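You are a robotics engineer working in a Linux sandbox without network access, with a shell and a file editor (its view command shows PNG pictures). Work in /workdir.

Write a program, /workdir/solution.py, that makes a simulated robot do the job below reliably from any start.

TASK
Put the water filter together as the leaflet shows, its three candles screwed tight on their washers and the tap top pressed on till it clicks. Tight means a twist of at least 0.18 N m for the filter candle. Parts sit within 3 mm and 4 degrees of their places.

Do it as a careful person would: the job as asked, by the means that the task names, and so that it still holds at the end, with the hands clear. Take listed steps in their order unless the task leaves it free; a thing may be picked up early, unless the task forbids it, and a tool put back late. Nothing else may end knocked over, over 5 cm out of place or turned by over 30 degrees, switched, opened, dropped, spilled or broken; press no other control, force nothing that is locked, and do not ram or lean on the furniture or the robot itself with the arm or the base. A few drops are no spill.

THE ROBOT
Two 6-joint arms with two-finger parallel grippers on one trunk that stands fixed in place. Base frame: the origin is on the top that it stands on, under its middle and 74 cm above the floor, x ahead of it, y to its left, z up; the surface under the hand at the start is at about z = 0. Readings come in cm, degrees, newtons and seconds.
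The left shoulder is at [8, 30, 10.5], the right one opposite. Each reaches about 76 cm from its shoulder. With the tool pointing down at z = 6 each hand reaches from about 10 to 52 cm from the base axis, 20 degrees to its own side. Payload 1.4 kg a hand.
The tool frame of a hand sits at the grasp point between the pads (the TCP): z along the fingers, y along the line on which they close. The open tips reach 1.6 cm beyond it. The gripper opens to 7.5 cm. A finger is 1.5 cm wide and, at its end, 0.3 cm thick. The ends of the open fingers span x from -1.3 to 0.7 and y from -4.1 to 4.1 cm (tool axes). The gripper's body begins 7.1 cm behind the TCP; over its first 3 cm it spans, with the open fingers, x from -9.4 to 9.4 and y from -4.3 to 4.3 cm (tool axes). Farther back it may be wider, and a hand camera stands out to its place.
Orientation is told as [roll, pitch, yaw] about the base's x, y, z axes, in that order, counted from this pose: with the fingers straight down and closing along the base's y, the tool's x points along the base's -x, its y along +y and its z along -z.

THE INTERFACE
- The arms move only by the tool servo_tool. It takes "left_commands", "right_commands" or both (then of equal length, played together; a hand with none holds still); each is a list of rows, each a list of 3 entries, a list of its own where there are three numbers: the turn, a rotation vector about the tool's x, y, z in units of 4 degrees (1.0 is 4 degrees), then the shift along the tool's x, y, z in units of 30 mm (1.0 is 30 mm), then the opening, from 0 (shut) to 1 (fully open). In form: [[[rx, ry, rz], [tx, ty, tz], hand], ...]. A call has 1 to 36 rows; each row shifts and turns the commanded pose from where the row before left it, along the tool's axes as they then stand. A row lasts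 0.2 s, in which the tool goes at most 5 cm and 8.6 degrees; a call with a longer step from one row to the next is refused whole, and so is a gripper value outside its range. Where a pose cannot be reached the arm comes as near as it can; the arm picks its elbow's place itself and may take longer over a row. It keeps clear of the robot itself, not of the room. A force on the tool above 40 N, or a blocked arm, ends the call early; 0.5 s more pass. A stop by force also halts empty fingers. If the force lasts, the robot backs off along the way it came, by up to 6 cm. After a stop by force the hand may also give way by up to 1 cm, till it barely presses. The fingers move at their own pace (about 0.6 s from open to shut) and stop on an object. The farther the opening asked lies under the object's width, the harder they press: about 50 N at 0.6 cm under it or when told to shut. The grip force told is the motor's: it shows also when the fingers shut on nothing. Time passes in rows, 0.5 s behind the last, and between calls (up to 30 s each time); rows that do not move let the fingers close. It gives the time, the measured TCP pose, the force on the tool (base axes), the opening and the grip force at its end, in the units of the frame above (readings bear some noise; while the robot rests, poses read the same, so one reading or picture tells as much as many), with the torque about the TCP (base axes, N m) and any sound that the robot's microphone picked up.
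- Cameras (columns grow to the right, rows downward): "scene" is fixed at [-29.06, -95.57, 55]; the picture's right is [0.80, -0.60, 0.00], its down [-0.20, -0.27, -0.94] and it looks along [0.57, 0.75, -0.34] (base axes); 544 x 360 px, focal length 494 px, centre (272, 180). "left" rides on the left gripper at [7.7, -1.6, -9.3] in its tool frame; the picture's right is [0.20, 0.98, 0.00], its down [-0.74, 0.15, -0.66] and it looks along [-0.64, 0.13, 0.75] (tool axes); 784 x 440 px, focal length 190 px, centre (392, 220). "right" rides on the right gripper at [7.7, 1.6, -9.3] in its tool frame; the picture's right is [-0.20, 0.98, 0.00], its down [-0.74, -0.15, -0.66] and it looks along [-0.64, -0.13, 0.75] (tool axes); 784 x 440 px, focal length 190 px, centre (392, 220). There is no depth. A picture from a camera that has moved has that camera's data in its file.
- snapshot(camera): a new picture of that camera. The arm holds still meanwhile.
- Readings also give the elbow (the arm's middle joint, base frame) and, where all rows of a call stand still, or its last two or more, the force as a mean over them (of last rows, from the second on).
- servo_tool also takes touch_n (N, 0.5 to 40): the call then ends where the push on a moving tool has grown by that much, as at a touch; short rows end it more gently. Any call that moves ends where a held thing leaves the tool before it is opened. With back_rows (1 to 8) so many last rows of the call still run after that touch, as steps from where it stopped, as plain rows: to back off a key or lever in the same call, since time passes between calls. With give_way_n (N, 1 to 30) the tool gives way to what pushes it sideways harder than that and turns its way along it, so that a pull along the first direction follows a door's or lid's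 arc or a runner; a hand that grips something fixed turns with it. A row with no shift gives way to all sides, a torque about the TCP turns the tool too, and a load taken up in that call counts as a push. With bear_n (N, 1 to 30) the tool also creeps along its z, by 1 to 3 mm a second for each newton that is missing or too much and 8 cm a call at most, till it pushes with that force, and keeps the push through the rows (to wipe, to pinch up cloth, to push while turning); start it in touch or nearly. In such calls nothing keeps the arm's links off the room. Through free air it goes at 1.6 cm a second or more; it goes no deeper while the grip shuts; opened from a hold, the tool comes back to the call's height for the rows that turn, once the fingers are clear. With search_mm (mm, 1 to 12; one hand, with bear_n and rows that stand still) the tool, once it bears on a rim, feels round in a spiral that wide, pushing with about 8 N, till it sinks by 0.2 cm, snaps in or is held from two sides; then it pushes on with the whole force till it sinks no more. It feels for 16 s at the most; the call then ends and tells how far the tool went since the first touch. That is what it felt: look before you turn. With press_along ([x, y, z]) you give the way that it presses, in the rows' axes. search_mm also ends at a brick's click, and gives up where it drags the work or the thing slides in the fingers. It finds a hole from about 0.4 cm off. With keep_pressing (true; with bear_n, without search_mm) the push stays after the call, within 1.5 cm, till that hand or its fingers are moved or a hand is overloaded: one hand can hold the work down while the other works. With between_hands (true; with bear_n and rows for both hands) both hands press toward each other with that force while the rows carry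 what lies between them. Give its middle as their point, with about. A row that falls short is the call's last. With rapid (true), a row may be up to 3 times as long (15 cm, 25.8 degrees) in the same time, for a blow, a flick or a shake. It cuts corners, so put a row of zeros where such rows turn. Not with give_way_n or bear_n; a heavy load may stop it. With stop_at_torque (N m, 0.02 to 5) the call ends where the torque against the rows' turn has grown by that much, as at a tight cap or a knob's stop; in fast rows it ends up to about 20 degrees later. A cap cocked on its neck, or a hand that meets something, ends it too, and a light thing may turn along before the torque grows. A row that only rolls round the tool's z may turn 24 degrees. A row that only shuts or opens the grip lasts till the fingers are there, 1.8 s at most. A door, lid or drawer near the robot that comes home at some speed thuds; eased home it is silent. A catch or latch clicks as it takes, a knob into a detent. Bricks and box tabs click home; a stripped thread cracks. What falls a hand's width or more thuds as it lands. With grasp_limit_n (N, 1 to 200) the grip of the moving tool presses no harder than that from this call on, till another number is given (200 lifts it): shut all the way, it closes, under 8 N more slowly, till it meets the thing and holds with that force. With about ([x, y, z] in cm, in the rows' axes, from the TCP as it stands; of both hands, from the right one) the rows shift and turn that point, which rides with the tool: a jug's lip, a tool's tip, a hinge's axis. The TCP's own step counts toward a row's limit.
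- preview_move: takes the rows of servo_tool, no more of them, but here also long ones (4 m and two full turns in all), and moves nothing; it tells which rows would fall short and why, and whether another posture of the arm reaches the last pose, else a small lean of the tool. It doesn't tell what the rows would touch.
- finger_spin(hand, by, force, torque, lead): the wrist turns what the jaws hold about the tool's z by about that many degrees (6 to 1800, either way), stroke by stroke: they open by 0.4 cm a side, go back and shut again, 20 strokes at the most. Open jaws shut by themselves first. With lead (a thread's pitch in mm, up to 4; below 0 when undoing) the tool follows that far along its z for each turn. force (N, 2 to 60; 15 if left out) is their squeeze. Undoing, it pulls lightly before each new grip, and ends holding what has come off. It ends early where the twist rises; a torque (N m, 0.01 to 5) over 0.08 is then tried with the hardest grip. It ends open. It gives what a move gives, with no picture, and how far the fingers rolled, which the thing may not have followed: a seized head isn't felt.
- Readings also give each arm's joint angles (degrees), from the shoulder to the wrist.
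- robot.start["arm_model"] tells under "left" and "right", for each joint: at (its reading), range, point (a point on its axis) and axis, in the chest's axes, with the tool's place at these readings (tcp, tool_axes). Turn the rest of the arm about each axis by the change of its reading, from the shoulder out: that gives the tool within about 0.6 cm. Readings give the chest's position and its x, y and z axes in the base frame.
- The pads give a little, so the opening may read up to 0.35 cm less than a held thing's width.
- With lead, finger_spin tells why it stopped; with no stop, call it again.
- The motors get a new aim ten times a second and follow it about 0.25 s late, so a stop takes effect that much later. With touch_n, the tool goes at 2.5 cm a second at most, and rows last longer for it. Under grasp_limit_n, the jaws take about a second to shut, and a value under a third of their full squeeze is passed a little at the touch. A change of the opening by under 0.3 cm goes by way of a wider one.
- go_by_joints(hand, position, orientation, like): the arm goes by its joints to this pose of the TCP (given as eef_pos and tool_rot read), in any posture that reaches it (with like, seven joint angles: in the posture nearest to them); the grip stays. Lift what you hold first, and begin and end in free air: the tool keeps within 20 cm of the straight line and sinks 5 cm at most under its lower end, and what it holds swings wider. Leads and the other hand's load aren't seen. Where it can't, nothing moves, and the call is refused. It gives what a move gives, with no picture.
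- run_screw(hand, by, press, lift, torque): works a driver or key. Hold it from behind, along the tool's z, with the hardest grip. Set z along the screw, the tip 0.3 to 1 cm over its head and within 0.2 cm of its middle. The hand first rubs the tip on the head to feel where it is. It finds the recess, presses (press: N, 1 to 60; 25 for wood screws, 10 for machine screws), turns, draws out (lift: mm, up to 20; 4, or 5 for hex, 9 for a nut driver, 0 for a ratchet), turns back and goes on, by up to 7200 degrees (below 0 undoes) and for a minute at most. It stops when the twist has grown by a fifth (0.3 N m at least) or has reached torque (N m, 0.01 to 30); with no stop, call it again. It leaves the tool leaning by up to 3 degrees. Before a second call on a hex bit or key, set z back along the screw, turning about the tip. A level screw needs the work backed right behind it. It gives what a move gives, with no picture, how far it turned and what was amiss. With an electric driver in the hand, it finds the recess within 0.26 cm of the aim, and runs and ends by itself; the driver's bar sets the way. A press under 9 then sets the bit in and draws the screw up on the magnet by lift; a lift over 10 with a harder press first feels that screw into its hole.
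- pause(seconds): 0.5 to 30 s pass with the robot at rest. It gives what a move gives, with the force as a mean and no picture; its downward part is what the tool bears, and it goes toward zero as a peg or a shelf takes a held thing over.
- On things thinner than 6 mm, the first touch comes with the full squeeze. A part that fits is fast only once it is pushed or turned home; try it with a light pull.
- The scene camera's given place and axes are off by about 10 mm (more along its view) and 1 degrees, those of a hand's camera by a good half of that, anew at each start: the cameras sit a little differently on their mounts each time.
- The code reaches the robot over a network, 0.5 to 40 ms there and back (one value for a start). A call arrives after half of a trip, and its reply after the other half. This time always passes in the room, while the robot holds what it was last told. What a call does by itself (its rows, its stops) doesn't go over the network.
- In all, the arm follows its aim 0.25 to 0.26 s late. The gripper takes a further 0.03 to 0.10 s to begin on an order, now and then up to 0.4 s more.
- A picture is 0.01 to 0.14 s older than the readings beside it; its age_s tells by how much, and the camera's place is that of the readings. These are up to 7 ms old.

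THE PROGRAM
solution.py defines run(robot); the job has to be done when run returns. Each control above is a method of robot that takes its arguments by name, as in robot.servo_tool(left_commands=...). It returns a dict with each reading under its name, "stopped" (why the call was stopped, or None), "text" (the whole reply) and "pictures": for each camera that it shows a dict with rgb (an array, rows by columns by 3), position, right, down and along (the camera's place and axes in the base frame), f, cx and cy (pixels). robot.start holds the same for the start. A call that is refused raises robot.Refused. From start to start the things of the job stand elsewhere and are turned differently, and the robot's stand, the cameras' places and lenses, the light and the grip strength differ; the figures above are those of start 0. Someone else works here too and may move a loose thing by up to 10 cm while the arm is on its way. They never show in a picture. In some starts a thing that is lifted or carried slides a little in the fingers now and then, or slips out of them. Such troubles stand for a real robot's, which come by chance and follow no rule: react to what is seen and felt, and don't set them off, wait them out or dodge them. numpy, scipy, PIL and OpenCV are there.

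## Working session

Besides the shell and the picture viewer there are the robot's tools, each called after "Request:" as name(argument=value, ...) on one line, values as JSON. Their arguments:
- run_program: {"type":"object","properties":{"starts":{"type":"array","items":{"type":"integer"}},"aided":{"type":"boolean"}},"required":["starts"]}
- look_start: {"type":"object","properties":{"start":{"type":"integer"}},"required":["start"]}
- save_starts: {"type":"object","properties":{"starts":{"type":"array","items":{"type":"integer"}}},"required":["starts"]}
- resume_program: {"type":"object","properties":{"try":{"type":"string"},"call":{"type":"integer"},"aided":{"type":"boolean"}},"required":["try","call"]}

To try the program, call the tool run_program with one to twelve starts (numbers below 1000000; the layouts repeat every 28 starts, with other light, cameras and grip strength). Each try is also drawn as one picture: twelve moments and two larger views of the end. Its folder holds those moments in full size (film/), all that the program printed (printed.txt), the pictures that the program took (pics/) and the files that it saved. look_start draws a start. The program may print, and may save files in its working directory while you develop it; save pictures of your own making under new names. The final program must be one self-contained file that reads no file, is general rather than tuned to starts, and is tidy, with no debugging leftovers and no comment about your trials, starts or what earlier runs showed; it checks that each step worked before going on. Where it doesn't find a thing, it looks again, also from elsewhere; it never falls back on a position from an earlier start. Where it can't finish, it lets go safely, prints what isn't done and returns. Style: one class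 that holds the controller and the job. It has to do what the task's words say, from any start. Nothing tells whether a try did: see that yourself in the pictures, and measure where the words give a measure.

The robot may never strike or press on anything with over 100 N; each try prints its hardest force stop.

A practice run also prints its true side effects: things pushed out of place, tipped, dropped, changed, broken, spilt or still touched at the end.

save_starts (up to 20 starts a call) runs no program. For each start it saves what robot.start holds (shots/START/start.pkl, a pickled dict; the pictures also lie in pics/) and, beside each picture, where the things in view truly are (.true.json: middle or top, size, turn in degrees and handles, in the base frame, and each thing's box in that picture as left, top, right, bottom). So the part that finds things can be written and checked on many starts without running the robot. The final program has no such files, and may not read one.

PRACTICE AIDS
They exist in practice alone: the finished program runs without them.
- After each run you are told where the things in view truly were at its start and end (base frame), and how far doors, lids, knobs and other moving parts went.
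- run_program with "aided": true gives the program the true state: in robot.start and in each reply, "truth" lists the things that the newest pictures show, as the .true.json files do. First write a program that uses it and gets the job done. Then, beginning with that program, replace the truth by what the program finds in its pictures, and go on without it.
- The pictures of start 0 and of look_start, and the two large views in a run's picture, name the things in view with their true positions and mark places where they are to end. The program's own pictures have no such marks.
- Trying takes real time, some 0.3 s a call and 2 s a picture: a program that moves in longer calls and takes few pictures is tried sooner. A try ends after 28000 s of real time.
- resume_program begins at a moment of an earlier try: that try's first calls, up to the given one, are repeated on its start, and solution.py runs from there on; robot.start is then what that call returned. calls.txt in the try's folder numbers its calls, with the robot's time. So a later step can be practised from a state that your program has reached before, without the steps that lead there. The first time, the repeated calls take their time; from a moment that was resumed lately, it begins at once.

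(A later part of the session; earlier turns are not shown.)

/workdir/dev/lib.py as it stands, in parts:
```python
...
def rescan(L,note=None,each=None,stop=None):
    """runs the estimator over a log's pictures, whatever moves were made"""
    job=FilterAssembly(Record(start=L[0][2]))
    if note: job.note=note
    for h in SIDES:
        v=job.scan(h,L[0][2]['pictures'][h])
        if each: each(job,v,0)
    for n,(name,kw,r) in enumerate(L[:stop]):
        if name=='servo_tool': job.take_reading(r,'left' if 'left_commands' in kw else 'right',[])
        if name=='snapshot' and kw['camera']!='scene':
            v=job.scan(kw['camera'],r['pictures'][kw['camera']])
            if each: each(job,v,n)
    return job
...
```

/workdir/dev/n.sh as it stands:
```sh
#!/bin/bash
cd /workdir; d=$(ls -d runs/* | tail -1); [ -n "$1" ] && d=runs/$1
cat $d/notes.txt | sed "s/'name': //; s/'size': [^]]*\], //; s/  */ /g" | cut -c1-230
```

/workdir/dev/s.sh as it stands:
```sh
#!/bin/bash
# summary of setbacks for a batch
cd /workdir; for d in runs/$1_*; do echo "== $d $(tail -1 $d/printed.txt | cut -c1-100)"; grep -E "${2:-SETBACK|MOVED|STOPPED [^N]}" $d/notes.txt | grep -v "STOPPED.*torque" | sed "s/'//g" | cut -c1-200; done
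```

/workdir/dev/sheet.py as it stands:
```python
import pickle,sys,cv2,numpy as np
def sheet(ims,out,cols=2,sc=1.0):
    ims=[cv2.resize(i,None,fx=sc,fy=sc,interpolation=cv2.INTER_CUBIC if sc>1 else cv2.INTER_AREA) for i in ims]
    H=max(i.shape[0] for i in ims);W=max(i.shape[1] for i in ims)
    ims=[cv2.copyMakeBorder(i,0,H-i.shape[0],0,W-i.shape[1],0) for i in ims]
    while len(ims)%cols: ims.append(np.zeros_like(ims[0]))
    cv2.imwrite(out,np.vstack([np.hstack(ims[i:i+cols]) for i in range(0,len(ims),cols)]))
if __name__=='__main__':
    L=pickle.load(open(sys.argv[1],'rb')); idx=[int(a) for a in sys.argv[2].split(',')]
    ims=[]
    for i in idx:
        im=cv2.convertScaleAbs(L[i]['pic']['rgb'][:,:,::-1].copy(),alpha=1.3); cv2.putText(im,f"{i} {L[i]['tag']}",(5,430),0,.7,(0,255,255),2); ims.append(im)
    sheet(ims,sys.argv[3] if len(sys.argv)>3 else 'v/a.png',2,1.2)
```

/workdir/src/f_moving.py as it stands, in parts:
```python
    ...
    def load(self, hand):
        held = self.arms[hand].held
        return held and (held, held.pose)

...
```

Request:
run_program(starts=[6,7,8,9,10,11], aided=true)

```text
start 6: the program ran to its end; ended at 839 s after 600 calls; force stops 0; side effects: none; picture: runs/022_start6/film.png
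truly, at the start (base frame, cm): water filter base middle [39.7, 5.0, 8.8], turned -90.0 degrees; candle deck middle [26.0, 34.8, 2.1], turned 169.0 degrees; sealing washer middle [33.0, -12.3, 0.4], turned -128.0 degrees; sealing washer middle [24.4, 2.8, 0.4], turned -93.0 degrees; upper tank middle [51.5, 27.9, 5.6], turned 43.0 degrees; filter lid middle [30.5, -25.5, 1.4], turned -90.0 degrees; strainer cup middle [49.4, -10.1, 1.4], turned 6.0 degrees; filler cap middle [47.3, -26.5, 1.5], turned 116.0 degrees; filter candle middle [29.5, 19.1, 4.2], turned 61.0 degrees; filter candle middle [17.0, 8.7, 4.2], turned -106.0 degrees; filter candle middle [18.2, 17.1, 4.2], turned -61.0 degrees; idli mould middle [46.5, -42.3, 2.1], turned -110.0 degrees; idli mould middle [30.0, -43.3, 2.1], turned -55.0 degrees; water filter leaflet middle [66.4, -13.4, 13.3], turned -90.0 degrees; steamer hood middle [51.0, -60.0, 8.8], turned -90.0 degrees; idli mould middle [27.9, -59.0, 2.1], turned -90.0 degrees
truly, at the end (base frame, cm): water filter base middle [39.6, 5.6, 8.8], turned -95.0 degrees; candle deck middle [40.9, 4.7, 17.4], turned 145.0 degrees; upper tank middle [41.5, 5.5, 22.0], turned 5.0 degrees; filter lid middle [41.5, 5.5, 28.3], turned -70.0 degrees; strainer cup middle [41.6, 5.5, 29.3], turned -19.0 degrees; filler cap middle [41.6, 5.4, 31.5], turned 147.0 degrees; filter candle middle [43.2, 1.6, 21.4], turned 67.0 degrees; filter candle middle [43.9, 8.9, 21.4], turned -50.0 degrees; filter candle middle [37.3, 5.8, 21.4], turned -6.0 degrees; idli mould middle [30.0, -43.3, 2.1], turned -55.0 degrees; idli mould middle [27.9, -59.0, 2.1], turned -90.0 degrees; idli mould middle [46.5, -42.3, 2.1], turned -110.0 degrees; steamer hood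 middle [51.0, -60.0, 8.8], turned -90.0 degrees; post knob middle [23.0, -72.0, 1.1], turned -90.0 degrees
done

start 7: the program ran to its end; ended at 829 s after 576 calls; force stops 0; side effects: none; picture: runs/022_start7/film.png
truly, at the start (base frame, cm): water filter base middle [39.7, 5.0, 8.8], turned -90.0 degrees; tap seal middle [54.2, -5.7, 1.3], turned -69.0 degrees; candle deck middle [32.3, 35.9, 2.1], turned -96.0 degrees; sealing washer middle [34.6, 19.6, 0.4], turned 80.0 degrees; sealing washer middle [29.5, -12.0, 0.4], turned 99.0 degrees; upper tank middle [53.0, 24.7, 5.6], turned -5.0 degrees; filter lid middle [30.5, -25.5, 1.4], turned -90.0 degrees; strainer cup middle [40.9, -9.8, 1.4], turned -88.0 degrees; filler cap middle [47.5, -25.4, 1.5], turned -62.0 degrees; tap top middle [54.8, 11.4, 1.6], turned -179.0 degrees; filter candle middle [18.2, 6.2, 4.2], turned 41.0 degrees; filter candle middle [25.1, 20.9, 4.2], turned -149.0 degrees; filter candle middle [9.9, 1.1, 4.2], turned 124.0 degrees; idli mould middle [46.5, -42.3, 2.1], turned -110.0 degrees; idli mould middle [30.0, -43.3, 2.1], turned -55.0 degrees; water filter leaflet middle [66.9, -15.0, 13.3], turned -90.0 degrees
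truly, at the end (base frame, cm): water filter base middle [39.4, 6.4, 8.8], turned -103.0 degrees; candle deck middle [42.0, 5.8, 17.4], turned -103.0 degrees; upper tank middle [41.3, 6.0, 22.0], turned -32.0 degrees; filter lid middle [41.3, 6.0, 28.3], turned -60.0 degrees; strainer cup middle [41.4, 6.0, 29.3], turned -86.0 degrees; filler cap middle [41.4, 6.0, 31.5], turned -39.0 degrees; tap top middle [29.3, 8.6, 8.7], turned -156.0 degrees; filter candle middle [42.4, 2.0, 21.4], turned 64.0 degrees; filter candle middle [44.1, 9.0, 21.4], turned 151.0 degrees; filter candle middle [37.1, 6.9, 21.4], turned 177.0 degrees; idli mould middle [30.0, -43.3, 2.1], turned -55.0 degrees; idli mould middle [27.9, -59.0, 2.1], turned -90.0 degrees; idli mould middle [46.5, -42.3, 2.1], turned -110.0 degrees; steamer hood middle [51.0, -60.0, 8.8], turned -90.0 degrees
done

start 8: the program ran to its end; ended at 805 s after 563 calls; force stops 0; side effects: wf strainer is still touched; picture: runs/022_start8/film.png
truly, at the start (base frame, cm): water filter base middle [40.0, 2.8, 8.8], turned -90.0 degrees; candle deck middle [32.9, 34.5, 2.1], turned -90.0 degrees; sealing washer middle [7.9, -10.1, 0.4], turned 63.0 degrees; sealing washer middle [8.9, 6.7, 0.4], turned -134.0 degrees; upper tank middle [55.6, 29.2, 5.6], turned -71.0 degrees; filter lid middle [30.5, -25.5, 1.4], turned -90.0 degrees; strainer cup middle [49.7, -12.8, 1.4], turned -89.0 degrees; filler cap middle [48.5, -26.8, 1.5], turned -72.0 degrees; tap top middle [8.4, -3.7, 1.6], turned 149.0 degrees; filter candle middle [22.8, 16.6, 4.2], turned -4.0 degrees; filter candle middle [15.5, 23.0, 4.2], turned -152.0 degrees; filter candle middle [18.5, -0.4, 4.2], turned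 62.0 degrees; idli mould middle [46.5, -42.3, 2.1], turned -110.0 degrees; idli mould middle [30.0, -43.3, 2.1], turned -55.0 degrees; water filter leaflet middle [66.9, -15.0, 13.3], turned -90.0 degrees; steamer hood middle [51.0, -60.0, 8.8], turned -90.0 degrees
truly, at the end (base frame, cm): water filter base middle [39.6, 3.9, 8.8], turned -99.0 degrees; candle deck middle [42.3, 3.5, 17.4], turned -99.0 degrees; upper tank middle [41.5, 3.7, 22.0], turned -113.0 degrees; filter lid middle [41.5, 3.8, 28.3], turned -70.0 degrees; strainer cup middle [41.5, 3.6, 35.8], turned -118.0 degrees; filler cap middle [48.5, -26.8, 1.5], turned -72.0 degrees; tap top middle [29.4, 5.5, 8.7], turned 41.0 degrees; filter candle middle [44.1, 6.9, 21.4], turned -47.0 degrees; filter candle middle [37.3, 4.3, 21.4], turned 139.0 degrees; filter candle middle [43.0, -0.3, 21.4], turned 70.0 degrees; idli mould middle [30.0, -43.3, 2.1], turned -55.0 degrees; idli mould middle [27.9, -59.0, 2.1], turned -90.0 degrees; idli mould middle [46.5, -42.3, 2.1], turned -110.0 degrees; steamer hood middle [51.0, -60.0, 8.8], turned -90.0 degrees; water filter leaflet middle [66.9, -15.0, 13.3], turned -90.0 degrees; post knob middle [23.0, -72.0, 1.1], turned -90.0 degrees
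GAVE UP the strainer is not where it was

start 9: the program ran to its end; ended at 784 s after 554 calls; force stops 0; side effects: wf strainer is still touched; picture: runs/022_start9/film.png
truly, at the start (base frame, cm): water filter base middle [40.8, 2.8, 8.8], turned -94.0 degrees; candle deck middle [25.9, 34.6, 2.1], turned -165.0 degrees; sealing washer middle [35.9, -15.1, 0.4], turned 28.0 degrees; sealing washer middle [20.1, 1.2, 0.4], turned 178.0 degrees; upper tank middle [56.5, 29.5, 5.6], turned -162.0 degrees; filter lid middle [21.7, -24.0, 1.4], turned -94.0 degrees; strainer cup middle [50.0, -14.7, 1.4], turned -94.0 degrees; filler cap middle [46.7, -25.3, 1.5], turned 176.0 degrees; tap top middle [12.8, 0.4, 1.6], turned 59.0 degrees; filter candle middle [24.4, 18.4, 4.2], turned -80.0 degrees; filter candle middle [41.6, 21.5, 4.2], turned -97.0 degrees; filter candle middle [15.8, 15.6, 4.2], turned -49.0 degrees; idli mould middle [46.5, -42.3, 2.1], turned -110.0 degrees; idli mould middle [30.0, -43.3, 2.1], turned -55.0 degrees; water filter leaflet middle [66.9, -15.0, 13.3], turned -90.0 degrees; steamer hood middle [51.0, -60.0, 8.8], turned -90.0 degrees
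truly, at the end (base frame, cm): water filter base middle [41.0, 4.1, 8.8], turned -104.0 degrees; candle deck middle [42.1, 3.0, 17.4], turned 135.0 degrees; upper tank middle [42.8, 3.7, 22.0], turned 170.0 degrees; filter lid middle [42.8, 3.8, 28.3], turned -56.0 degrees; strainer cup middle [38.2, 6.9, 40.3], turned -113.0 degrees; filler cap middle [46.7, -25.3, 1.5], turned 176.0 degrees; tap top middle [30.9, 6.6, 8.7], turned 152.0 degrees; filter candle middle [38.7, 4.7, 21.4], turned -132.0 degrees; filter candle middle [45.7, 6.6, 21.4], turned -134.0 degrees; filter candle middle [43.8, -0.4, 21.4], turned -115.0 degrees; idli mould middle [30.0, -43.3, 2.1], turned -55.0 degrees; idli mould middle [27.9, -59.0, 2.1], turned -90.0 degrees; idli mould middle [46.5, -42.3, 2.1], turned -110.0 degrees; steamer hood middle [51.0, -60.0, 8.8], turned -90.0 degrees
GAVE UP the strainer is not where it was

start 10: the program ran to its end; ended at 86 s after 62 calls; force stops 0; side effects: none; picture: runs/022_start10/film.png
truly, at the start (base frame, cm): water filter base middle [39.7, 0.0, 8.8], turned -90.0 degrees; tap seal middle [54.1, -2.8, 1.3], turned 34.0 degrees; candle deck middle [34.4, 30.2, 2.1], turned -94.0 degrees; sealing washer middle [14.7, -16.2, 0.4], turned 106.0 degrees; sealing washer middle [10.9, 4.4, 0.4], turned 38.0 degrees; sealing washer middle [22.9, -8.2, 0.4], turned 80.0 degrees; upper tank middle [65.2, 14.5, 5.6], turned -9.0 degrees; filter lid middle [31.3, -30.5, 1.4], turned -90.0 degrees; strainer cup middle [47.4, -17.8, 1.4], turned -57.0 degrees; filler cap middle [48.1, -30.8, 1.5], turned -104.0 degrees; tap top middle [37.9, -17.5, 1.6], turned -79.0 degrees; filter candle middle [21.1,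 5.8, 4.2], turned -50.0 degrees; filter candle middle [44.8, 15.6, 4.2], turned 166.0 degrees; filter candle middle [25.3, 14.0, 4.2], turned -65.0 degrees; idli mould middle [46.5, -47.3, 2.1], turned -110.0 degrees; idli mould middle [30.0, -48.3, 2.1], turned -55.0 degrees
truly, at the end (base frame, cm): water filter base middle [39.7, -1.0, 8.8], turned -92.0 degrees; tap seal middle [53.0, -4.5, 0.7], turned 100.0 degrees; candle deck middle [34.4, 30.2, 2.1], turned -94.0 degrees; sealing washer middle [14.7, -16.2, 0.4], turned 106.0 degrees; sealing washer middle [10.9, 4.4, 0.4], turned 38.0 degrees; sealing washer middle [22.9, -8.2, 0.4], turned 80.0 degrees; upper tank middle [65.2, 14.5, 5.6], turned -9.0 degrees; filter lid middle [31.3, -30.5, 1.4], turned -90.0 degrees; strainer cup middle [47.4, -17.8, 1.4], turned -57.0 degrees; filler cap middle [48.1, -30.8, 1.5], turned -104.0 degrees; filter candle middle [21.1, 5.8, 4.2], turned -50.0 degrees; filter candle middle [44.8, 15.6, 4.2], turned 166.0 degrees; filter candle middle [25.3, 14.0, 4.2], turned -65.0 degrees; water filter leaflet middle [68.0, -20.2, 13.3], turned -91.0 degrees
GAVE UP a move was refused (row 1 steps farther than a row can; nothing moved)

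start 11: the program ran to its end; ended at 74 s after 52 calls; force stops 0; side effects: none; picture: runs/022_start11/film.png
truly, at the start (base frame, cm): water filter base middle [39.7, 0.0, 8.8], turned -90.0 degrees; tap seal middle [54.3, -5.6, 1.3], turned -13.0 degrees; candle deck middle [24.1, 29.1, 2.1], turned 168.0 degrees; sealing washer middle [20.2, -15.1, 0.4], turned 93.0 degrees; sealing washer middle [42.4, -15.6, 0.4], turned -150.0 degrees; sealing washer middle [15.5, -25.6, 0.4], turned 11.0 degrees; upper tank middle [53.6, 24.3, 5.6], turned -179.0 degrees; filter lid middle [32.4, -29.0, 1.4], turned -96.0 degrees; strainer cup middle [51.3, -17.7, 1.4], turned -88.0 degrees; filler cap middle [49.4, -30.2, 1.5], turned -122.0 degrees; tap top middle [18.9, -6.7, 1.6], turned -58.0 degrees; filter candle middle [39.4, 18.7, 4.2], turned 165.0 degrees; filter candle middle [21.7, 1.3, 4.2], turned 166.0 degrees; filter candle middle [27.7, -15.8, 4.2], turned -4.0 degrees; idli mould middle [46.5, -47.3, 2.1], turned -110.0 degrees; idli mould middle [30.0, -48.3, 2.1], turned -55.0 degrees
truly, at the end (base frame, cm): water filter base middle [39.7, 0.0, 8.8], turned -90.0 degrees; tap seal middle [54.3, -5.6, 1.3], turned -13.0 degrees; candle deck middle [24.1, 29.1, 2.1], turned 168.0 degrees; sealing washer middle [20.2, -15.1, 0.4], turned 93.0 degrees; sealing washer middle [42.4, -15.6, 0.4], turned -150.0 degrees; sealing washer middle [15.5, -25.6, 0.4], turned 11.0 degrees; upper tank middle [53.6, 24.3, 5.6], turned -179.0 degrees; filter lid middle [32.4, -29.0, 1.4], turned -96.0 degrees; strainer cup middle [51.3, -17.7, 1.4], turned -88.0 degrees; filler cap middle [49.4, -30.2, 1.5], turned -122.0 degrees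; tap top middle [18.9, -6.7, 1.6], turned -58.0 degrees; filter candle middle [39.4, 18.7, 4.2], turned 165.0 degrees; filter candle middle [21.7, 1.3, 4.2], turned 166.0 degrees; filter candle middle [22.2, -21.3, 4.2], turned 0.0 degrees; idli mould middle [30.0, -48.3, 2.1], turned -55.0 degrees; idli mould middle [46.5, -47.3, 2.1], turned -110.0 degrees
Traceback (most recent call last):
  File "solution.py", line 1608, in persist
    return step(*arguments)
  File "solution.py", line 1568, in fit
    self.fetch(kind, seat)
    ~~~~~~~~~~^^^^^^^^^^^^
  File "solution.py", line 1551, in fetch
    plan = max((self.direct_plan(part, seat) for part in [p for p in loose if p.parent] or loose),
ValueError: max() iterable argument is empty
```

```bash
cd /workdir; dev/s.sh 022 'SETBACK|MOVED|TIPPED|MISHAP|STOPPED [^N]'
```

```text
== runs/022_start10 GAVE UP a move was refused (row 1 steps farther than a row can; nothing moved)
45 TIPPED {name: tap seal, centre: [54.3, -2.1, 1.3], size: [1.3, 1.3, 2.5], yaw: 28.0, tilt: 34, foot_top_z: [-0.2, 2.9]}
45 SETBACK the fingers missed the seal [fit, fetch, pick]
49 SETBACK a move was refused (row 1 steps farther than a row can; nothing moved) [recover, rise, play]
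51 MISHAP base None n77 sh0.50 col0.99 sur13 m5:0.00 BAD -> n56 sh0.82 col0.96 sur5 m5:0.75 ok 139.1 [ 0.34 -1.31 -0.08] [ 0.2 -0.4 -1.4]
51 SETBACK no hand can take the seal to its place [fit, fetch]
52 TIPPED {name: tap seal, centre: [54.3, -2.8, 1.3], size: [1.3, 1.3, 2.5], yaw: 31.0, tilt: 31, foot_top_z: [-0.2, 2.8]}
53 SETBACK no hand can take the seal to its place [fit, fetch]
56 SETBACK a move was refused (row 1 steps farther than a row can; nothing moved) [recover, rise, play]
59 SETBACK a move was refused (row 1 steps farther than a row can; nothing moved) [recover, rise, play]
60 TIPPED {name: tap seal, centre: [53.0, -4.5, 0.7], size: [1.3, 1.3, 2.5], yaw: 100.0, tilt: 90, foot_top_z: [-0.2, 1.5]}
60 MOVED tap seal [54.4, -3.1, 1.3] [53.0, -4.5, 0.7] 32.0 100.0 90 ([25.28, 35.21, 35.32], [56.11, -2.97, 1.56])
62 SETBACK a move was refused (row 1 steps farther than a row can; nothing moved) [recover, rise, play]
== runs/022_start11 ValueError: max() iterable argument is empty
== runs/022_start6 done
8 MISHAP lid None n58 sh0.70 col0.98 sur35 BAD -> n59 sh0.98 col0.97 sur26 ok 150.4 [-1.75  0.85 -0.2 ] [-0.6 -2.   0.1]
16 MISHAP washer None n18 sh0.94 col0.77 sur23 ok -> n18 sh1.00 col0.82 sur1 ok 17.8 [ 0.61 -0.23 -0.12] [ 0.1 -0.1 -0. ]
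16 MISHAP tap top None n23 sh0.27 col0.49 sur0 BAD -> n29 sh0.97 col0.82 sur4 ok 250.0 [ 0.73 -0.03 -0.73] [ 0.1 -0.2 -0. ]
19 MISHAP seal None n12 sh1.00 col0.94 sur10 ok -> n20 sh1.00 col0.93 sur0 ok 28.3 [-0.33  0.31  0.04] [ 0.3 -0.3 -0. ]
43 MOVED tap top [17.8, -16.5, 1.6] [15.2, -10.2, 1.6] 34.0 30.0 0 ([17.24, -16.89, 8.32], [21.34, -42.83, 35.39])
44 SETBACK the tap top is not where it was [fit, fetch, pick, come_near, confirm]
45 MOVED tap top [15.2, -10.2, 1.6] [14.7, -8.9, 1.6] 30.0 30.0 0 ([16.73, -14.1, 10.46], [21.34, -42.83, 35.39])
46 MISHAP tap top None n47 sh0.21 col0.69 sur2 BAD -> n35 sh0.96 col0.95 sur5 ok 1054.4 [-0.52  1.43  0.07] [-0.1 -0.1  0. ]
58 MISHAP tap top left n31 sh0.89 col0.97 sur0 ok -> n32 sh0.86 col0.99 sur5 ok 25.6 [ 0.17 -0.44 -0.36] [ 6.1  1.2 -0.2]
70 SETBACK the tap top does not click [fit, press_till_click]
488 SETBACK no free path for the left hand [fit, hover, come_near, go]
508 MISHAP lid None n136 sh0.88 col1.00 sur11 ok -> n136 sh0.87 col1.00 sur1 ok 4.4 [-0.31  0.04  0.  ] [0.1 0.1 0.1]
527 MISHAP cap None n59 sh0.86 col0.96 sur9 ok -> n58 sh0.88 col0.96 sur4 ok 4.5 [-0.16  0.31 -0.06] [-0.2 -0.5  0.1]
537 SETBACK the strainer is not where it was [fit, hover, come_near, confirm]
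541 SETBACK the strainer is not where it was [fit, hover, come_near, confirm]
558 MISHAP cap None n48 sh1.00 col0.88 sur20 ok -> n48 sh1.00 col0.89 sur2 ok 8.1 [ 0.63 -0.34  0.17] [-0.4 -0.1  0. ]
== runs/022_start7 done
46 SETBACK no free path for the left hand [fit, fetch, pick, come_near, go]
53 SETBACK no free path for the left hand [fit, fetch, pick, come_near, go]
59 MOVED upper tank [53.0, 24.7, 5.6] [62.2, 24.7, 5.6] -5.0 -6.0 0 ([54.42, 11.11, 16.27], [21.3, -42.82, 35.63])
60 SETBACK no free path for the left hand [fit, fetch, pick, come_near, go]
== runs/022_start8 GAVE UP the strainer is not where it was
12 MISHAP tap top None n18 sh0.00 col0.00 sur0 BAD -> n17 sh0.97 col0.76 sur17 ok 1418.3 [-1.56  3.61  0.06] [ 0.2  0.2 -0.7]
20 MISHAP candle None n33 sh0.79 col0.87 sur23 ok -> n34 sh0.82 col0.90 sur4 ok 9.9 [ 0.09  1.05 -0.37] [ 0.1 -0.5 -0. ]
20 MISHAP washer None n19 sh1.00 col0.99 sur17 ok -> n21 sh1.00 col0.99 sur1 ok 10.2 [-0.28  0.3  -0.16] [ 0.1 -0.2 -0. ]
49 MISHAP washer None n34 sh0.97 col1.00 sur20 ok -> n34 sh0.97 col1.00 sur8 ok 157.9 [-0.77 -1.13 -0.32] [-0.7  1.   0.2]
51 MISHAP candle None n84 sh0.78 col0.97 sur26 ok -> n84 sh0.78 col0.97 sur2 ok 27.0 [-0.42  0.06 -0.09] [0.2 0.2 0.1]
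539 MISHAP strainer left n50 sh0.04 col0.94 sur1 BAD -> n53 sh0.72 col0.99 sur13 ok 739.3 [-0.87  0.02 -1.26] [ 0.7 16.8  0.2]
539 SETBACK no free path for the left hand [fit, hover, come_near, go]
541 MISHAP strainer left n41 sh0.21 col0.99 sur1 BAD -> n69 sh0.76 col0.88 sur9 ok 1666.0 [-0.7   0.2  -1.39] [1.1 6.3 0.5]
542 TIPPED {name: strainer cup, centre: [38.1, 6.6, 43.3], size: [8.1, 8.1, 2.8], yaw: -117.0, tilt: 23, foot_top_z: [40.3, 46.3]}
543 SETBACK the strainer is not where it was [fit, hover, come_near, confirm]
544 TIPPED {name: strainer cup, centre: [35.3, 9.2, 44.2], size: [8.1, 8.1, 2.8], yaw: -117.0, tilt: 23, foot_top_z: [41.2, 47.2]}
546 TIPPED {name: strainer cup, centre: [41.6, 3.7, 36.5], size: [8.1, 8.1, 2.8], yaw: -117.0, tilt: 24, foot_top_z: [33.5, 39.6]}
547 SETBACK the strainer is not where it was [fit, hover, come_near, confirm]
548 TIPPED {name: strainer cup, centre: [38.9, 6.3, 37.2], size: [8.1, 8.1, 2.8], yaw: -117.0, tilt: 24, foot_top_z: [34.1, 40.3]}
551 SETBACK the strainer is not where it was [fit, hover, come_near, confirm]
555 SETBACK the strainer is not where it was [fit, hover, come_near, confirm]
559 SETBACK the strainer is not where it was [fit, hover, come_near, confirm]
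563 SETBACK the strainer is not where it was [fit, hover, come_near, confirm]
== runs/022_start9 GAVE UP the strainer is not where it was
124 SETBACK the left hand did not arrive (None) [fit, hover, come_near, go]
127 SETBACK the left hand did not arrive (None) [fit, hover, come_near, go]
503 MISHAP lid left n71 sh0.78 col0.91 sur2 ok -> n71 sh0.85 col0.93 sur9 ok 51.6 [ 0.32 -0.31  0.08] [-0.7  0.1 -0.8]
528 MISHAP strainer left n38 sh0.52 col0.99 sur8 BAD -> n43 sh0.78 col0.99 sur11 ok 277.3 [-1.17  0.23 -0.81] [-1.  12.8  0.9]
530 SETBACK the strainer is not where it was [fit, hover, come_near, confirm]
534 SETBACK the strainer is not where it was [fit, hover, come_near, confirm]
538 SETBACK the strainer is not where it was [fit, hover, come_near, confirm]
542 SETBACK the strainer is not where it was [fit, hover, come_near, confirm]
546 SETBACK the strainer is not where it was [fit, hover, come_near, confirm]
550 SETBACK the strainer is not where it was [fit, hover, come_near, confirm]
554 SETBACK the strainer is not where it was [fit, hover, come_near, confirm]
```

```bash
cd /workdir; dev/n.sh 022_start10 | tail -32; echo; dev/n.sh 022_start11 | tail -12; ls runs/022_start10 runs/022_start11 | head -80 | tr '\n' ' '
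```

```text
36 plan seal [53.9 -1.7 0. ] right 0.28 tilt 44 yaw 90 
39 look right deck n29 sh0.43 col0.83 sur1 BAD; candle n25 sh0.27 col0.67 sur1 BAD; seal n26 sh1.00 col0.96 sur1 ok; base n103 sh0.66 col0.98 sur1 m18:0.18 BAD; tank n109 sh0.54 col0.50 sur1 BAD
41 look right candle n26 sh0.39 col0.66 sur3 BAD; seal n20 sh1.00 col0.95 sur2 ok; base n91 sh0.74 col1.00 sur4 m12:0.15 BAD; tank n59 sh0.53 col0.48 sur2 BAD
45 TIPPED {'tap seal', 'centre': [54.3, -2.1, 1.3], 'yaw': 28.0, 'tilt': 34, 'foot_top_z': [-0.2, 2.9]}
45 shut 0.0 43.7 [2.6, 2.9, 6.8] tip 1.29 [([54.3, -2.1, 1.3], 34)]
45 SETBACK the fingers missed the seal ['fit', 'fetch', 'pick']
checkpoint s45 call 45
48 look right seal n21 sh0.86 col0.92 sur1 ok; base n68 sh0.51 col0.99 sur4 m6:0.00 BAD; tank n76 sh0.10 col0.33 sur4 BAD
49 SETBACK a move was refused (row 1 steps farther than a row can; nothing moved) ['recover', 'rise', 'play']
checkpoint s49 call 49
51 MISHAP base None n77 sh0.50 col0.99 sur13 m5:0.00 BAD -> n56 sh0.82 col0.96 sur5 m5:0.75 ok 139.1 [ 0.34 -1.31 -0.08] [ 0.2 -0.4 -1.4]
51 look right seal n19 sh1.00 col0.91 sur0 ok; base n56 sh0.82 col0.96 sur5 m5:0.75 ok; tank n57 sh0.18 col0.46 sur4 BAD
51 plan seal [53.8 -1.8 0. ] right -0.6 tilt 40 yaw -180 
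51 SETBACK no hand can take the seal to its place ['fit', 'fetch']
checkpoint s51 call 51
52 TIPPED {'tap seal', 'centre': [54.3, -2.8, 1.3], 'yaw': 31.0, 'tilt': 31, 'foot_top_z': [-0.2, 2.8]}
53 look right seal n23 sh0.54 col0.74 sur2 BAD; tank n107 sh0.26 col0.34 sur7 BAD
53 plan seal [53.9 -1.8 0. ] right -0.6 tilt 40 yaw -180 
53 SETBACK no hand can take the seal to its place ['fit', 'fetch']
checkpoint s53 call 53
55 look right seal n27 sh0.31 col0.65 sur1 BAD; tank n113 sh0.31 col0.38 sur5 BAD
56 SETBACK a move was refused (row 1 steps farther than a row can; nothing moved) ['recover', 'rise', 'play']
checkpoint s56 call 56
58 look right seal n30 sh0.32 col0.71 sur1 BAD; tank n115 sh0.34 col0.43 sur5 BAD
59 SETBACK a move was refused (row 1 steps farther than a row can; nothing moved) ['recover', 'rise', 'play']
checkpoint s59 call 59
60 TIPPED {'tap seal', 'centre': [53.0, -4.5, 0.7], 'yaw': 100.0, 'tilt': 90, 'foot_top_z': [-0.2, 1.5]}
60 MOVED tap seal [54.4, -3.1, 1.3] [53.0, -4.5, 0.7] 32.0 100.0 90 ([25.28, 35.21, 35.32], [56.11, -2.97, 1.56])
61 look right seal n18 sh0.00 col0.12 sur0 BAD; tank n102 sh0.27 col0.36 sur3 BAD
62 SETBACK a move was refused (row 1 steps farther than a row can; nothing moved) ['recover', 'rise', 'play']
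checkpoint s62 call 62
checkpoint end call 62

36 look left 
38 look left 
40 look left 
42 look left 
44 look right tank n24 sh0.22 col0.86 sur0 BAD
46 look right tank n33 sh0.24 col0.47 sur0 BAD
48 look right 
50 look right 
52 look right 
checkpoint 0 call 52
52 STEP seal t 73.6 cpu 16
checkpoint end call 52
runs/022_start10: calls.txt ck_0.pkl ck_end.pkl ck_s45.pkl ck_s49.pkl ck_s51.pkl ck_s53.pkl ck_s56.pkl ck_s59.pkl ck_s62.pkl film film.png lk_0036.pkl lk_0039.pkl lk_0041.pkl lk_0048.pkl lk_0051.pkl lk_0053.pkl lk_0055.pkl lk_0058.pkl lk_0061.pkl log.pkl notes.txt o0000.jpg o0002.jpg o0004.jpg o0006.jpg o0008.jpg o0010.jpg o0012.jpg o0014.jpg o0016.jpg o0018.jpg o0020.jpg o0022.jpg o0024.jpg o0026.jpg o0028.jpg o0030.jpg o0032.jpg o0034.jpg o0036.jpg o0039.jpg o0041.jpg o0048.jpg o0051.jpg o0053.jpg o0055.jpg o0058.jpg o0061.jpg pics printed.txt solution.py  runs/022_start11: calls.txt ck_0.pkl ck_end.pkl film film.png log.pkl notes.txt o0000.jpg o0002.jpg o0004.jpg o0006.jpg o0008.jpg o0010.jpg o0012.jpg o0014.jpg o0016.jpg o0018.jpg o0020.jpg o0022.jpg o0024.jpg o0026.jpg o0028.jpg o0030.jpg o0032.jpg 
```

```bash
cd /workdir; dev/n.sh 022_start10 | head -24; cat dev/ov.py; python3 dev/ov.py 022_start10 30,36,39,41 all
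```

```text
0 look left deck n144 sh0.91 col1.00 sur3 m84:0.87 ok
0 look right 
2 look left 
4 look right candle n9 sh0.36 col0.46 sur2 BAD
6 look left tap top n9 sh0.88 col0.56 sur1 BAD
8 look right candle n12 sh1.00 col0.57 sur2 BAD
10 look left 
12 look right 
14 look left 
16 look right 
18 look left seal n8 sh1.00 col0.00 sur0 BAD
20 look right lid n139 sh0.87 col0.90 sur2 ok
22 look left 
24 look left 
26 look left 
28 look right seal n8 sh0.67 col0.20 sur1 BAD
30 look right 
32 look right candle n38 sh0.57 col0.75 sur0 BAD
34 look right 
36 look left 
checkpoint 0 call 36
36 STEP seal t 54.5 cpu 12
36 plan seal [53.9 -1.7 0. ] right 0.28 tilt 44 yaw 90 
39 look right deck n29 sh0.43 col0.83 sur1 BAD; candle n25 sh0.27 col0.67 sur1 BAD; seal n26 sh1.00 col0.96 sur1 ok; base n103 sh0.66 col0.98 sur1 m18:0.18 BAD; tank n109 sh0.54 col0.50 sur1 BAD
import sys,cv2
from sheet import sheet
# ov.py RUN n1,n2,RUN2:n3 [all|box]
run=sys.argv[1];box=[int(a) for a in sys.argv[3].split(',')] if len(sys.argv)>3 and ',' in sys.argv[3] else [0,0,1568,880] if len(sys.argv)>3 else [380,100,1180,640]
ims=[]
for n in sys.argv[2].split(','):
    if ':' in n: run,n=n.split(':')
    im=cv2.imread(f'runs/{run}/o{int(n):04d}.jpg')[box[1]:box[3],box[0]:box[2]].copy();cv2.putText(im,run[4:]+' '+n,(5,25),0,.8,(0,255,255),2);ims.append(im)
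sheet(ims,'v/a.png',2,min(1,900/(box[2]-box[0])))
```

View /workdir/runs/022_start10/film.png

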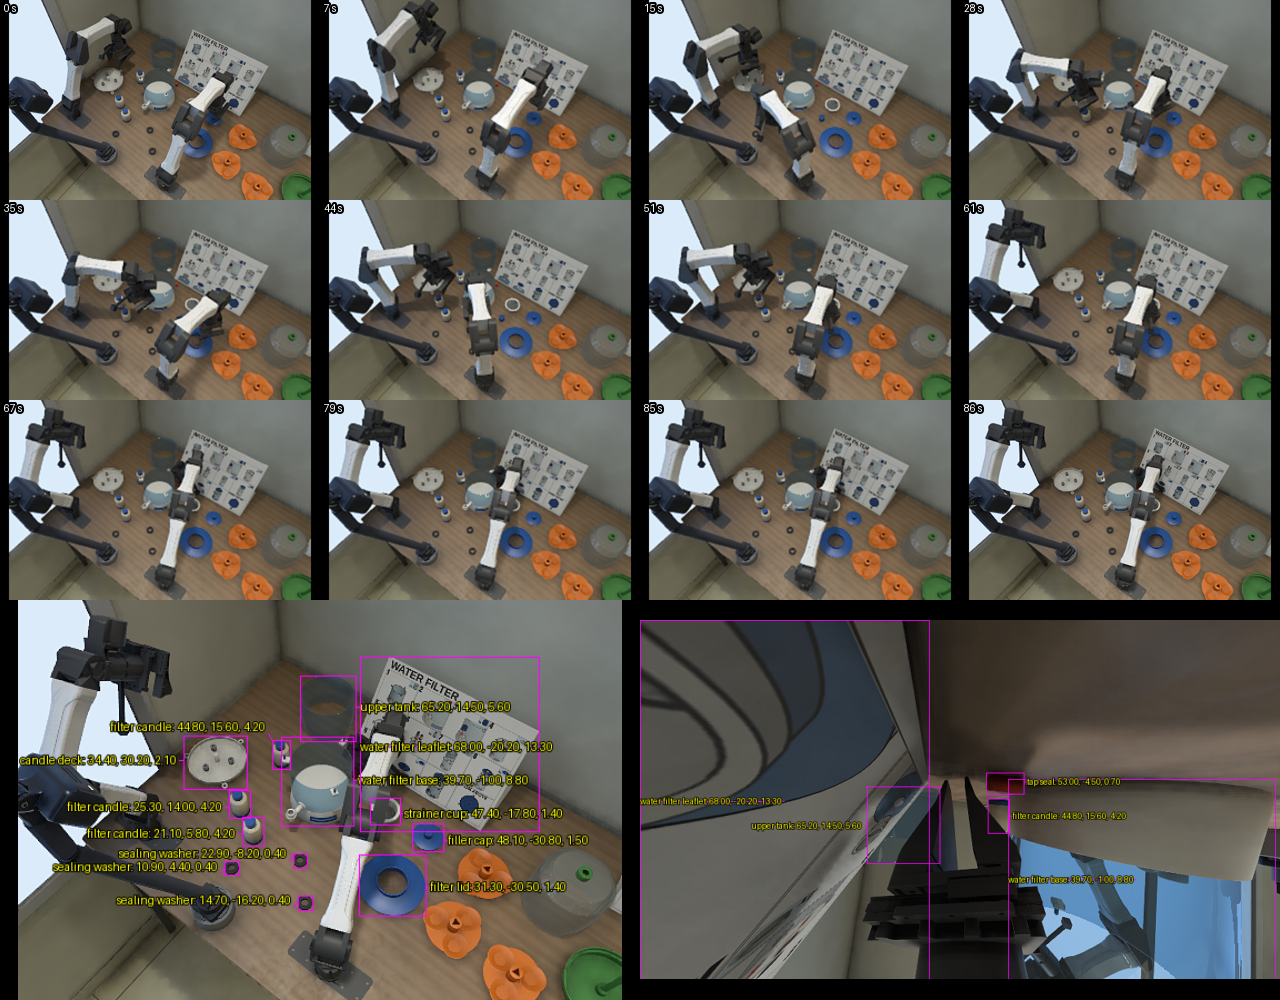

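View /workdir/v/a.png

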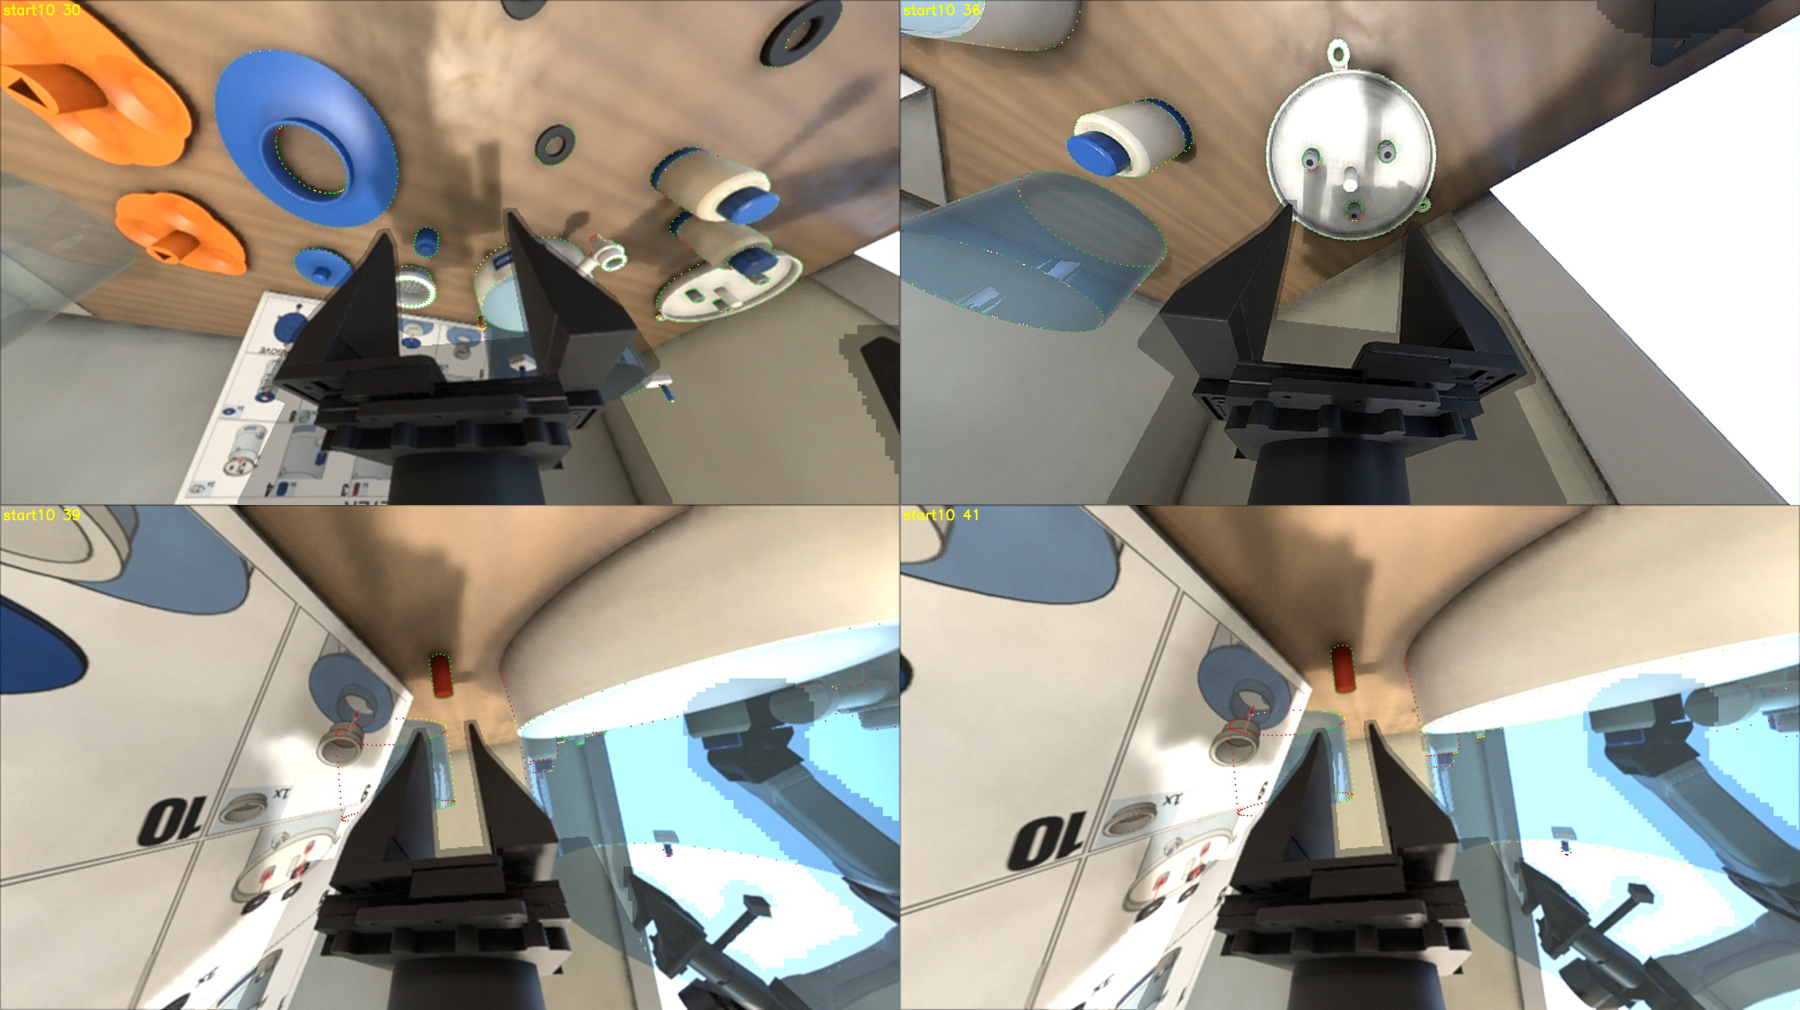

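```bash
cd /workdir; cat dev/lib.py | head -60; cat > dev/tr.py <<'E'
import sys,pickle,numpy as np
# tr.py RUN a b name...
log=pickle.load(open(f'runs/{sys.argv[1]}/log.pkl','rb'))
for n in range(int(sys.argv[2]),min(len(log),int(sys.argv[3])+1)):
    name,kw,r=log[n]
    h=None
    if kw: h='left' if 'left_commands' in kw else 'right' if 'right_commands' in kw else None
    s=f'{n} {name[:5]} '
    if h: s+=f"{h[0]} r{len(kw[h+'_commands'])} {r[h+'_eef_pos']} {r[h+'_tool_rot']} F{r[h+'_contact_force']} g{r[h+'_finger_gap']} {r.get('heard') or ''} {r['stopped'] or ''}"
    for t in r.get('truth',[]):
        if any(k in t['name'] for k in sys.argv[4:]): s+=f" | {t['name'].split()[-1]} {t['centre']} y{t['yaw']:.0f} t{t['tilt']}"
    print(s.replace(', ',','))
E
python3 dev/tr.py 022_start10 18 48 base seal | grep -v "^[0-9]* snaps $" | sed 's/| washer[^|]*//g'
```

```text
import glob,pickle,sys,time,json,os
exec(compile(''.join(open(f).read() for f in sorted(glob.glob('/workdir/src/*.py'))),'/workdir/solution.py','exec'))
from sheet import sheet
np.set_printoptions(linewidth=200,suppress=True,precision=2)
NAMES={'water filter base':'base','tap seal':'seal','tap top':'tap top','candle deck':'deck','sealing washer':'washer','upper tank':'tank','filter lid':'lid','strainer cup':'strainer','filler cap':'cap','filter candle':'candle'}
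def true_pose(t):
    k=NAMES[t['name']];c=np.array(t['centre'],float);c[2]=t['foot_top_z'][0]
    if k=='base': return shift(*c)@turn(2,t['yaw']+90)@shift(1.79,0,0)
    if k=='deck': return shift(*c)@turn(2,t['yaw']+90)@shift(-.8,0,0)
    return shift(*c)
def draw(job,view,sc=2):
    im=cv2.resize(cv2.convertScaleAbs(view.rgb[:,:,::-1]*(1-.3*(view.free[...,None]==0)),alpha=1.3),None,fx=sc,fy=sc,interpolation=cv2.INTER_CUBIC)
    C=job.pose(job.arms[view.hand].camera)
    for p in job.parts:
        e=expected_edges(view,C,p.kind,job.pose(p),job.scene(p))
        if e is None: continue
        u=project(view,apply(inv(C)@job.pose(p),e.points));off,ok=edge_offsets(view,u,e,2)
        for a,o,g in zip(u,off,ok): cv2.circle(im,tuple(int(b) for b in ((a+.5)*sc-.5).round()),1,(0,255,0) if g and abs(o)<.8 else (0,255,255) if g else (0,0,255),-1)
    return im
def fs(f): return 'none' if f is None else f'n{f.count} sh{f.share:.2f} col{f.colours:.2f} sur{f.surprise:.0f}{f" m{f.marks}:{f.marks_share:.2f}" if f.marks>3 else ""} {"ok" if f.good else "BAD"}'
def load_log(run):
    L=pickle.load(open(f'runs/{run}/log.pkl','rb'))
    for c in ('left','right','scene'):
        files=sorted(glob.glob(f'runs/{run}/pics/*_{c}.png'),key=lambda f:int(os.path.basename(f).split('_')[0]))
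        ps=[r['pictures'][c] for name,kw,r in L if c in r['pictures']]
        for p,f in zip(ps[::-1],files[::-1]): p['rgb']=cv2.imread(f)[:,:,::-1].copy()
    return L
class Replay:
    def __init__(s,L): s.L=L;s.n=0;s.start=L[0][2];s.Refused=RuntimeError
    def __getattr__(s,name):
        def call(**kw):
            s.n+=1;assert s.L[s.n][0]==name,(s.n,name,s.L[s.n][0]);return s.L[s.n][2]
        return call
def rescan(L,note=None,each=None,stop=None):
    """runs the estimator over a log's pictures, whatever moves were made"""
    job=FilterAssembly(Record(start=L[0][2]))
    if note: job.note=note
    for h in SIDES:
        v=job.scan(h,L[0][2]['pictures'][h])
        if each: each(job,v,0)
    for n,(name,kw,r) in enumerate(L[:stop]):
        if name=='servo_tool': job.take_reading(r,'left' if 'left_commands' in kw else 'right',[])
        if name=='snapshot' and kw['camera']!='scene':
            v=job.scan(kw['camera'],r['pictures'][kw['camera']])
            if each: each(job,v,n)
    return job
def room_picture(job):
    im=cv2.applyColorMap((job.clutter*8).clip(0,255).astype('u1'),cv2.COLORMAP_JET);im=cv2.resize(im,None,fx=4,fy=4,interpolation=0)
    px=lambda x,y:(int((y+75.5)*4),int((x+10.5)*4))
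    for p in job.parts: cv2.circle(im,px(*job.pose(p)[:2,3]),int(SOLIDS[p.kind][0,3]*4),(255,255,255),1)
    cv2.line(im,px(80,-75),px(80,job.wall),(0,255,0));cv2.line(im,px(-10,job.wall),px(80,job.wall),(0,255,0))
    return im[::-1,::-1].copy()
def load_job(path):
    st=pickle.load(open(path,'rb'));st=st[0] if isinstance(st,tuple) else st
    job=FilterAssembly.__new__(FilterAssembly);vars(job).update(st);job.room=None;return job
18 snaps  | base [39.7,0.0,8.8] y-90 t0 | seal [54.1,-2.8,1.3] y34 t0 
19 servo r r6 [30.69,-30.45,13.76] [-1.0,-0.5,-41.1] F[1.2,0.5,0.9] g7.52   | base [39.7,0.0,8.8] y-90 t0 | seal [54.1,-2.8,1.3] y34 t0 
20 snaps  | base [39.7,0.0,8.8] y-90 t0 | seal [54.1,-2.8,1.3] y34 t0 
21 servo l r5 [22.66,-0.3,14.51] [-2.3,-10.4,-18.7] F[1.8,-0.4,0.2] g7.5   | base [39.7,0.0,8.8] y-90 t0 | seal [54.1,-2.8,1.3] y34 t0 
22 snaps  | base [39.7,0.0,8.8] y-90 t0 | seal [54.1,-2.8,1.3] y34 t0 
23 servo l r6 [24.27,10.73,13.86] [-1.5,-4.7,-4.5] F[-0.6,-0.3,0.8] g7.5   | base [39.7,0.0,8.8] y-90 t0 | seal [54.1,-2.8,1.3] y34 t0 
24 snaps  | base [39.7,0.0,8.8] y-90 t0 | seal [54.1,-2.8,1.3] y34 t0 
25 servo l r5 [24.32,10.9,19.25] [-2.6,-18.9,-3.5] F[-0.2,0.5,-0.4] g7.5   | base [39.7,0.0,8.8] y-90 t0 | seal [54.1,-2.8,1.3] y34 t0 
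26 snaps  | base [39.7,0.0,8.8] y-90 t0 | seal [54.1,-2.8,1.3] y34 t0 
27 servo r r19 [23.95,-13.08,13.93] [0.5,0.0,43.6] F[-0.1,-0.4,-0.1] g7.52   | base [39.7,0.0,8.8] y-90 t0 | seal [54.1,-2.8,1.3] y34 t0 
28 snaps  | base [39.7,0.0,8.8] y-90 t0 
29 servo r r4 [27.59,-18.01,13.82] [0.6,0.2,29.2] F[-1.0,-0.1,0.2] g7.52   | base [39.7,0.0,8.8] y-90 t0 
30 snaps  | base [39.7,0.0,8.8] y-90 t0 | seal [54.1,-2.8,1.3] y34 t0 
31 servo r r6 [30.05,-24.1,18.5] [0.3,-14.6,14.2] F[-0.8,0.2,-2.1] g7.52   | base [39.7,0.0,8.8] y-90 t0 | seal [54.1,-2.8,1.3] y34 t0 
32 snaps  | base [39.7,0.0,8.8] y-90 t0 | seal [54.1,-2.8,1.3] y34 t0 
33 servo r r10 [30.15,-24.17,13.94] [1.1,-0.8,53.8] F[-1.8,-1.7,-1.1] g7.52   | base [39.7,0.0,8.8] y-90 t0 | seal [54.1,-2.8,1.3] y34 t0 
34 snaps  | base [39.7,0.0,8.8] y-90 t0 | seal [54.1,-2.8,1.3] y34 t0 
35 servo l r11 [32.43,29.38,13.96] [-1.3,-5.4,40.6] F[-0.1,0.0,-0.1] g7.5   | base [39.7,0.0,8.8] y-90 t0 | seal [54.1,-2.8,1.3] y34 t0 
36 snaps  | base [39.7,0.0,8.8] y-90 t0 | seal [54.1,-2.8,1.3] y34 t0 
37 servo l r13 [25.29,35.22,35.3] [-0.7,-51.9,15.9] F[0.7,-0.6,0.2] g7.5   | base [39.7,0.0,8.8] y-90 t0 | seal [54.1,-2.8,1.3] y34 t0 
38 servo r r20 [54.28,-3.67,6.11] [1.6,-43.5,87.9] F[-3.2,-0.3,-1.2] g2.92   | base [39.7,0.0,8.8] y-90 t0 | seal [54.1,-2.8,1.3] y34 t0 
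39 snaps  | base [39.7,0.0,8.8] y-90 t0 | seal [54.1,-2.8,1.3] y34 t0 
40 servo r r3 [54.52,-3.0,5.86] [0.2,-46.9,89.3] F[-4.0,-4.5,4.2] g2.93   | base [39.7,0.0,8.8] y-90 t0 | seal [54.1,-2.8,1.3] y34 t0 
41 snaps  | base [39.7,0.0,8.8] y-90 t0 | seal [54.1,-2.8,1.3] y34 t0 
42 servo r r3 [54.54,-2.86,5.76] [0.2,-47.4,89.6] F[0.7,-5.4,10.4] g2.93   | base [39.7,0.0,8.8] y-90 t0 | seal [54.1,-2.8,1.3] y34 t0 
43 servo r r3 [54.67,-2.66,5.6] [-0.3,-48.2,89.7] F[-0.7,-7.6,13.3] g2.93   | base [39.8,-0.1,8.8] y-89 t0 | seal [54.1,-2.8,1.3] y34 t0 
44 servo r r2 [54.7,-2.71,5.36] [0.5,-47.8,89.1] F[-0.8,-8.3,16.2] g2.92   | base [39.9,-0.2,8.8] y-88 t0 | seal [54.1,-2.8,1.3] y34 t0 
45 servo r r1 [54.9,-1.03,2.44] [-3.1,-45.0,93.3] F[2.6,2.9,6.8] g0.0   | base [40.1,-0.3,8.8] y-86 t0 | seal [54.3,-2.1,1.3] y28 t34 
46 servo r r1 [55.03,-0.98,2.13] [-3.7,-44.4,93.8] F[2.1,1.7,8.4] g1.52   | base [40.1,-0.3,8.8] y-86 t0 | seal [53.9,-2.2,1.2] y30 t46 
47 servo r r1 [55.17,-1.27,2.39] [-7.3,-49.7,98.0] F[5.2,5.3,8.1] g1.52   | base [39.8,-0.8,8.8] y-90 t0 | seal [53.9,-2.4,1.3] y31 t39 
48 snaps  | base [39.8,-0.8,8.8] y-90 t0 | seal [53.9,-2.4,1.3] y31 t39 
```

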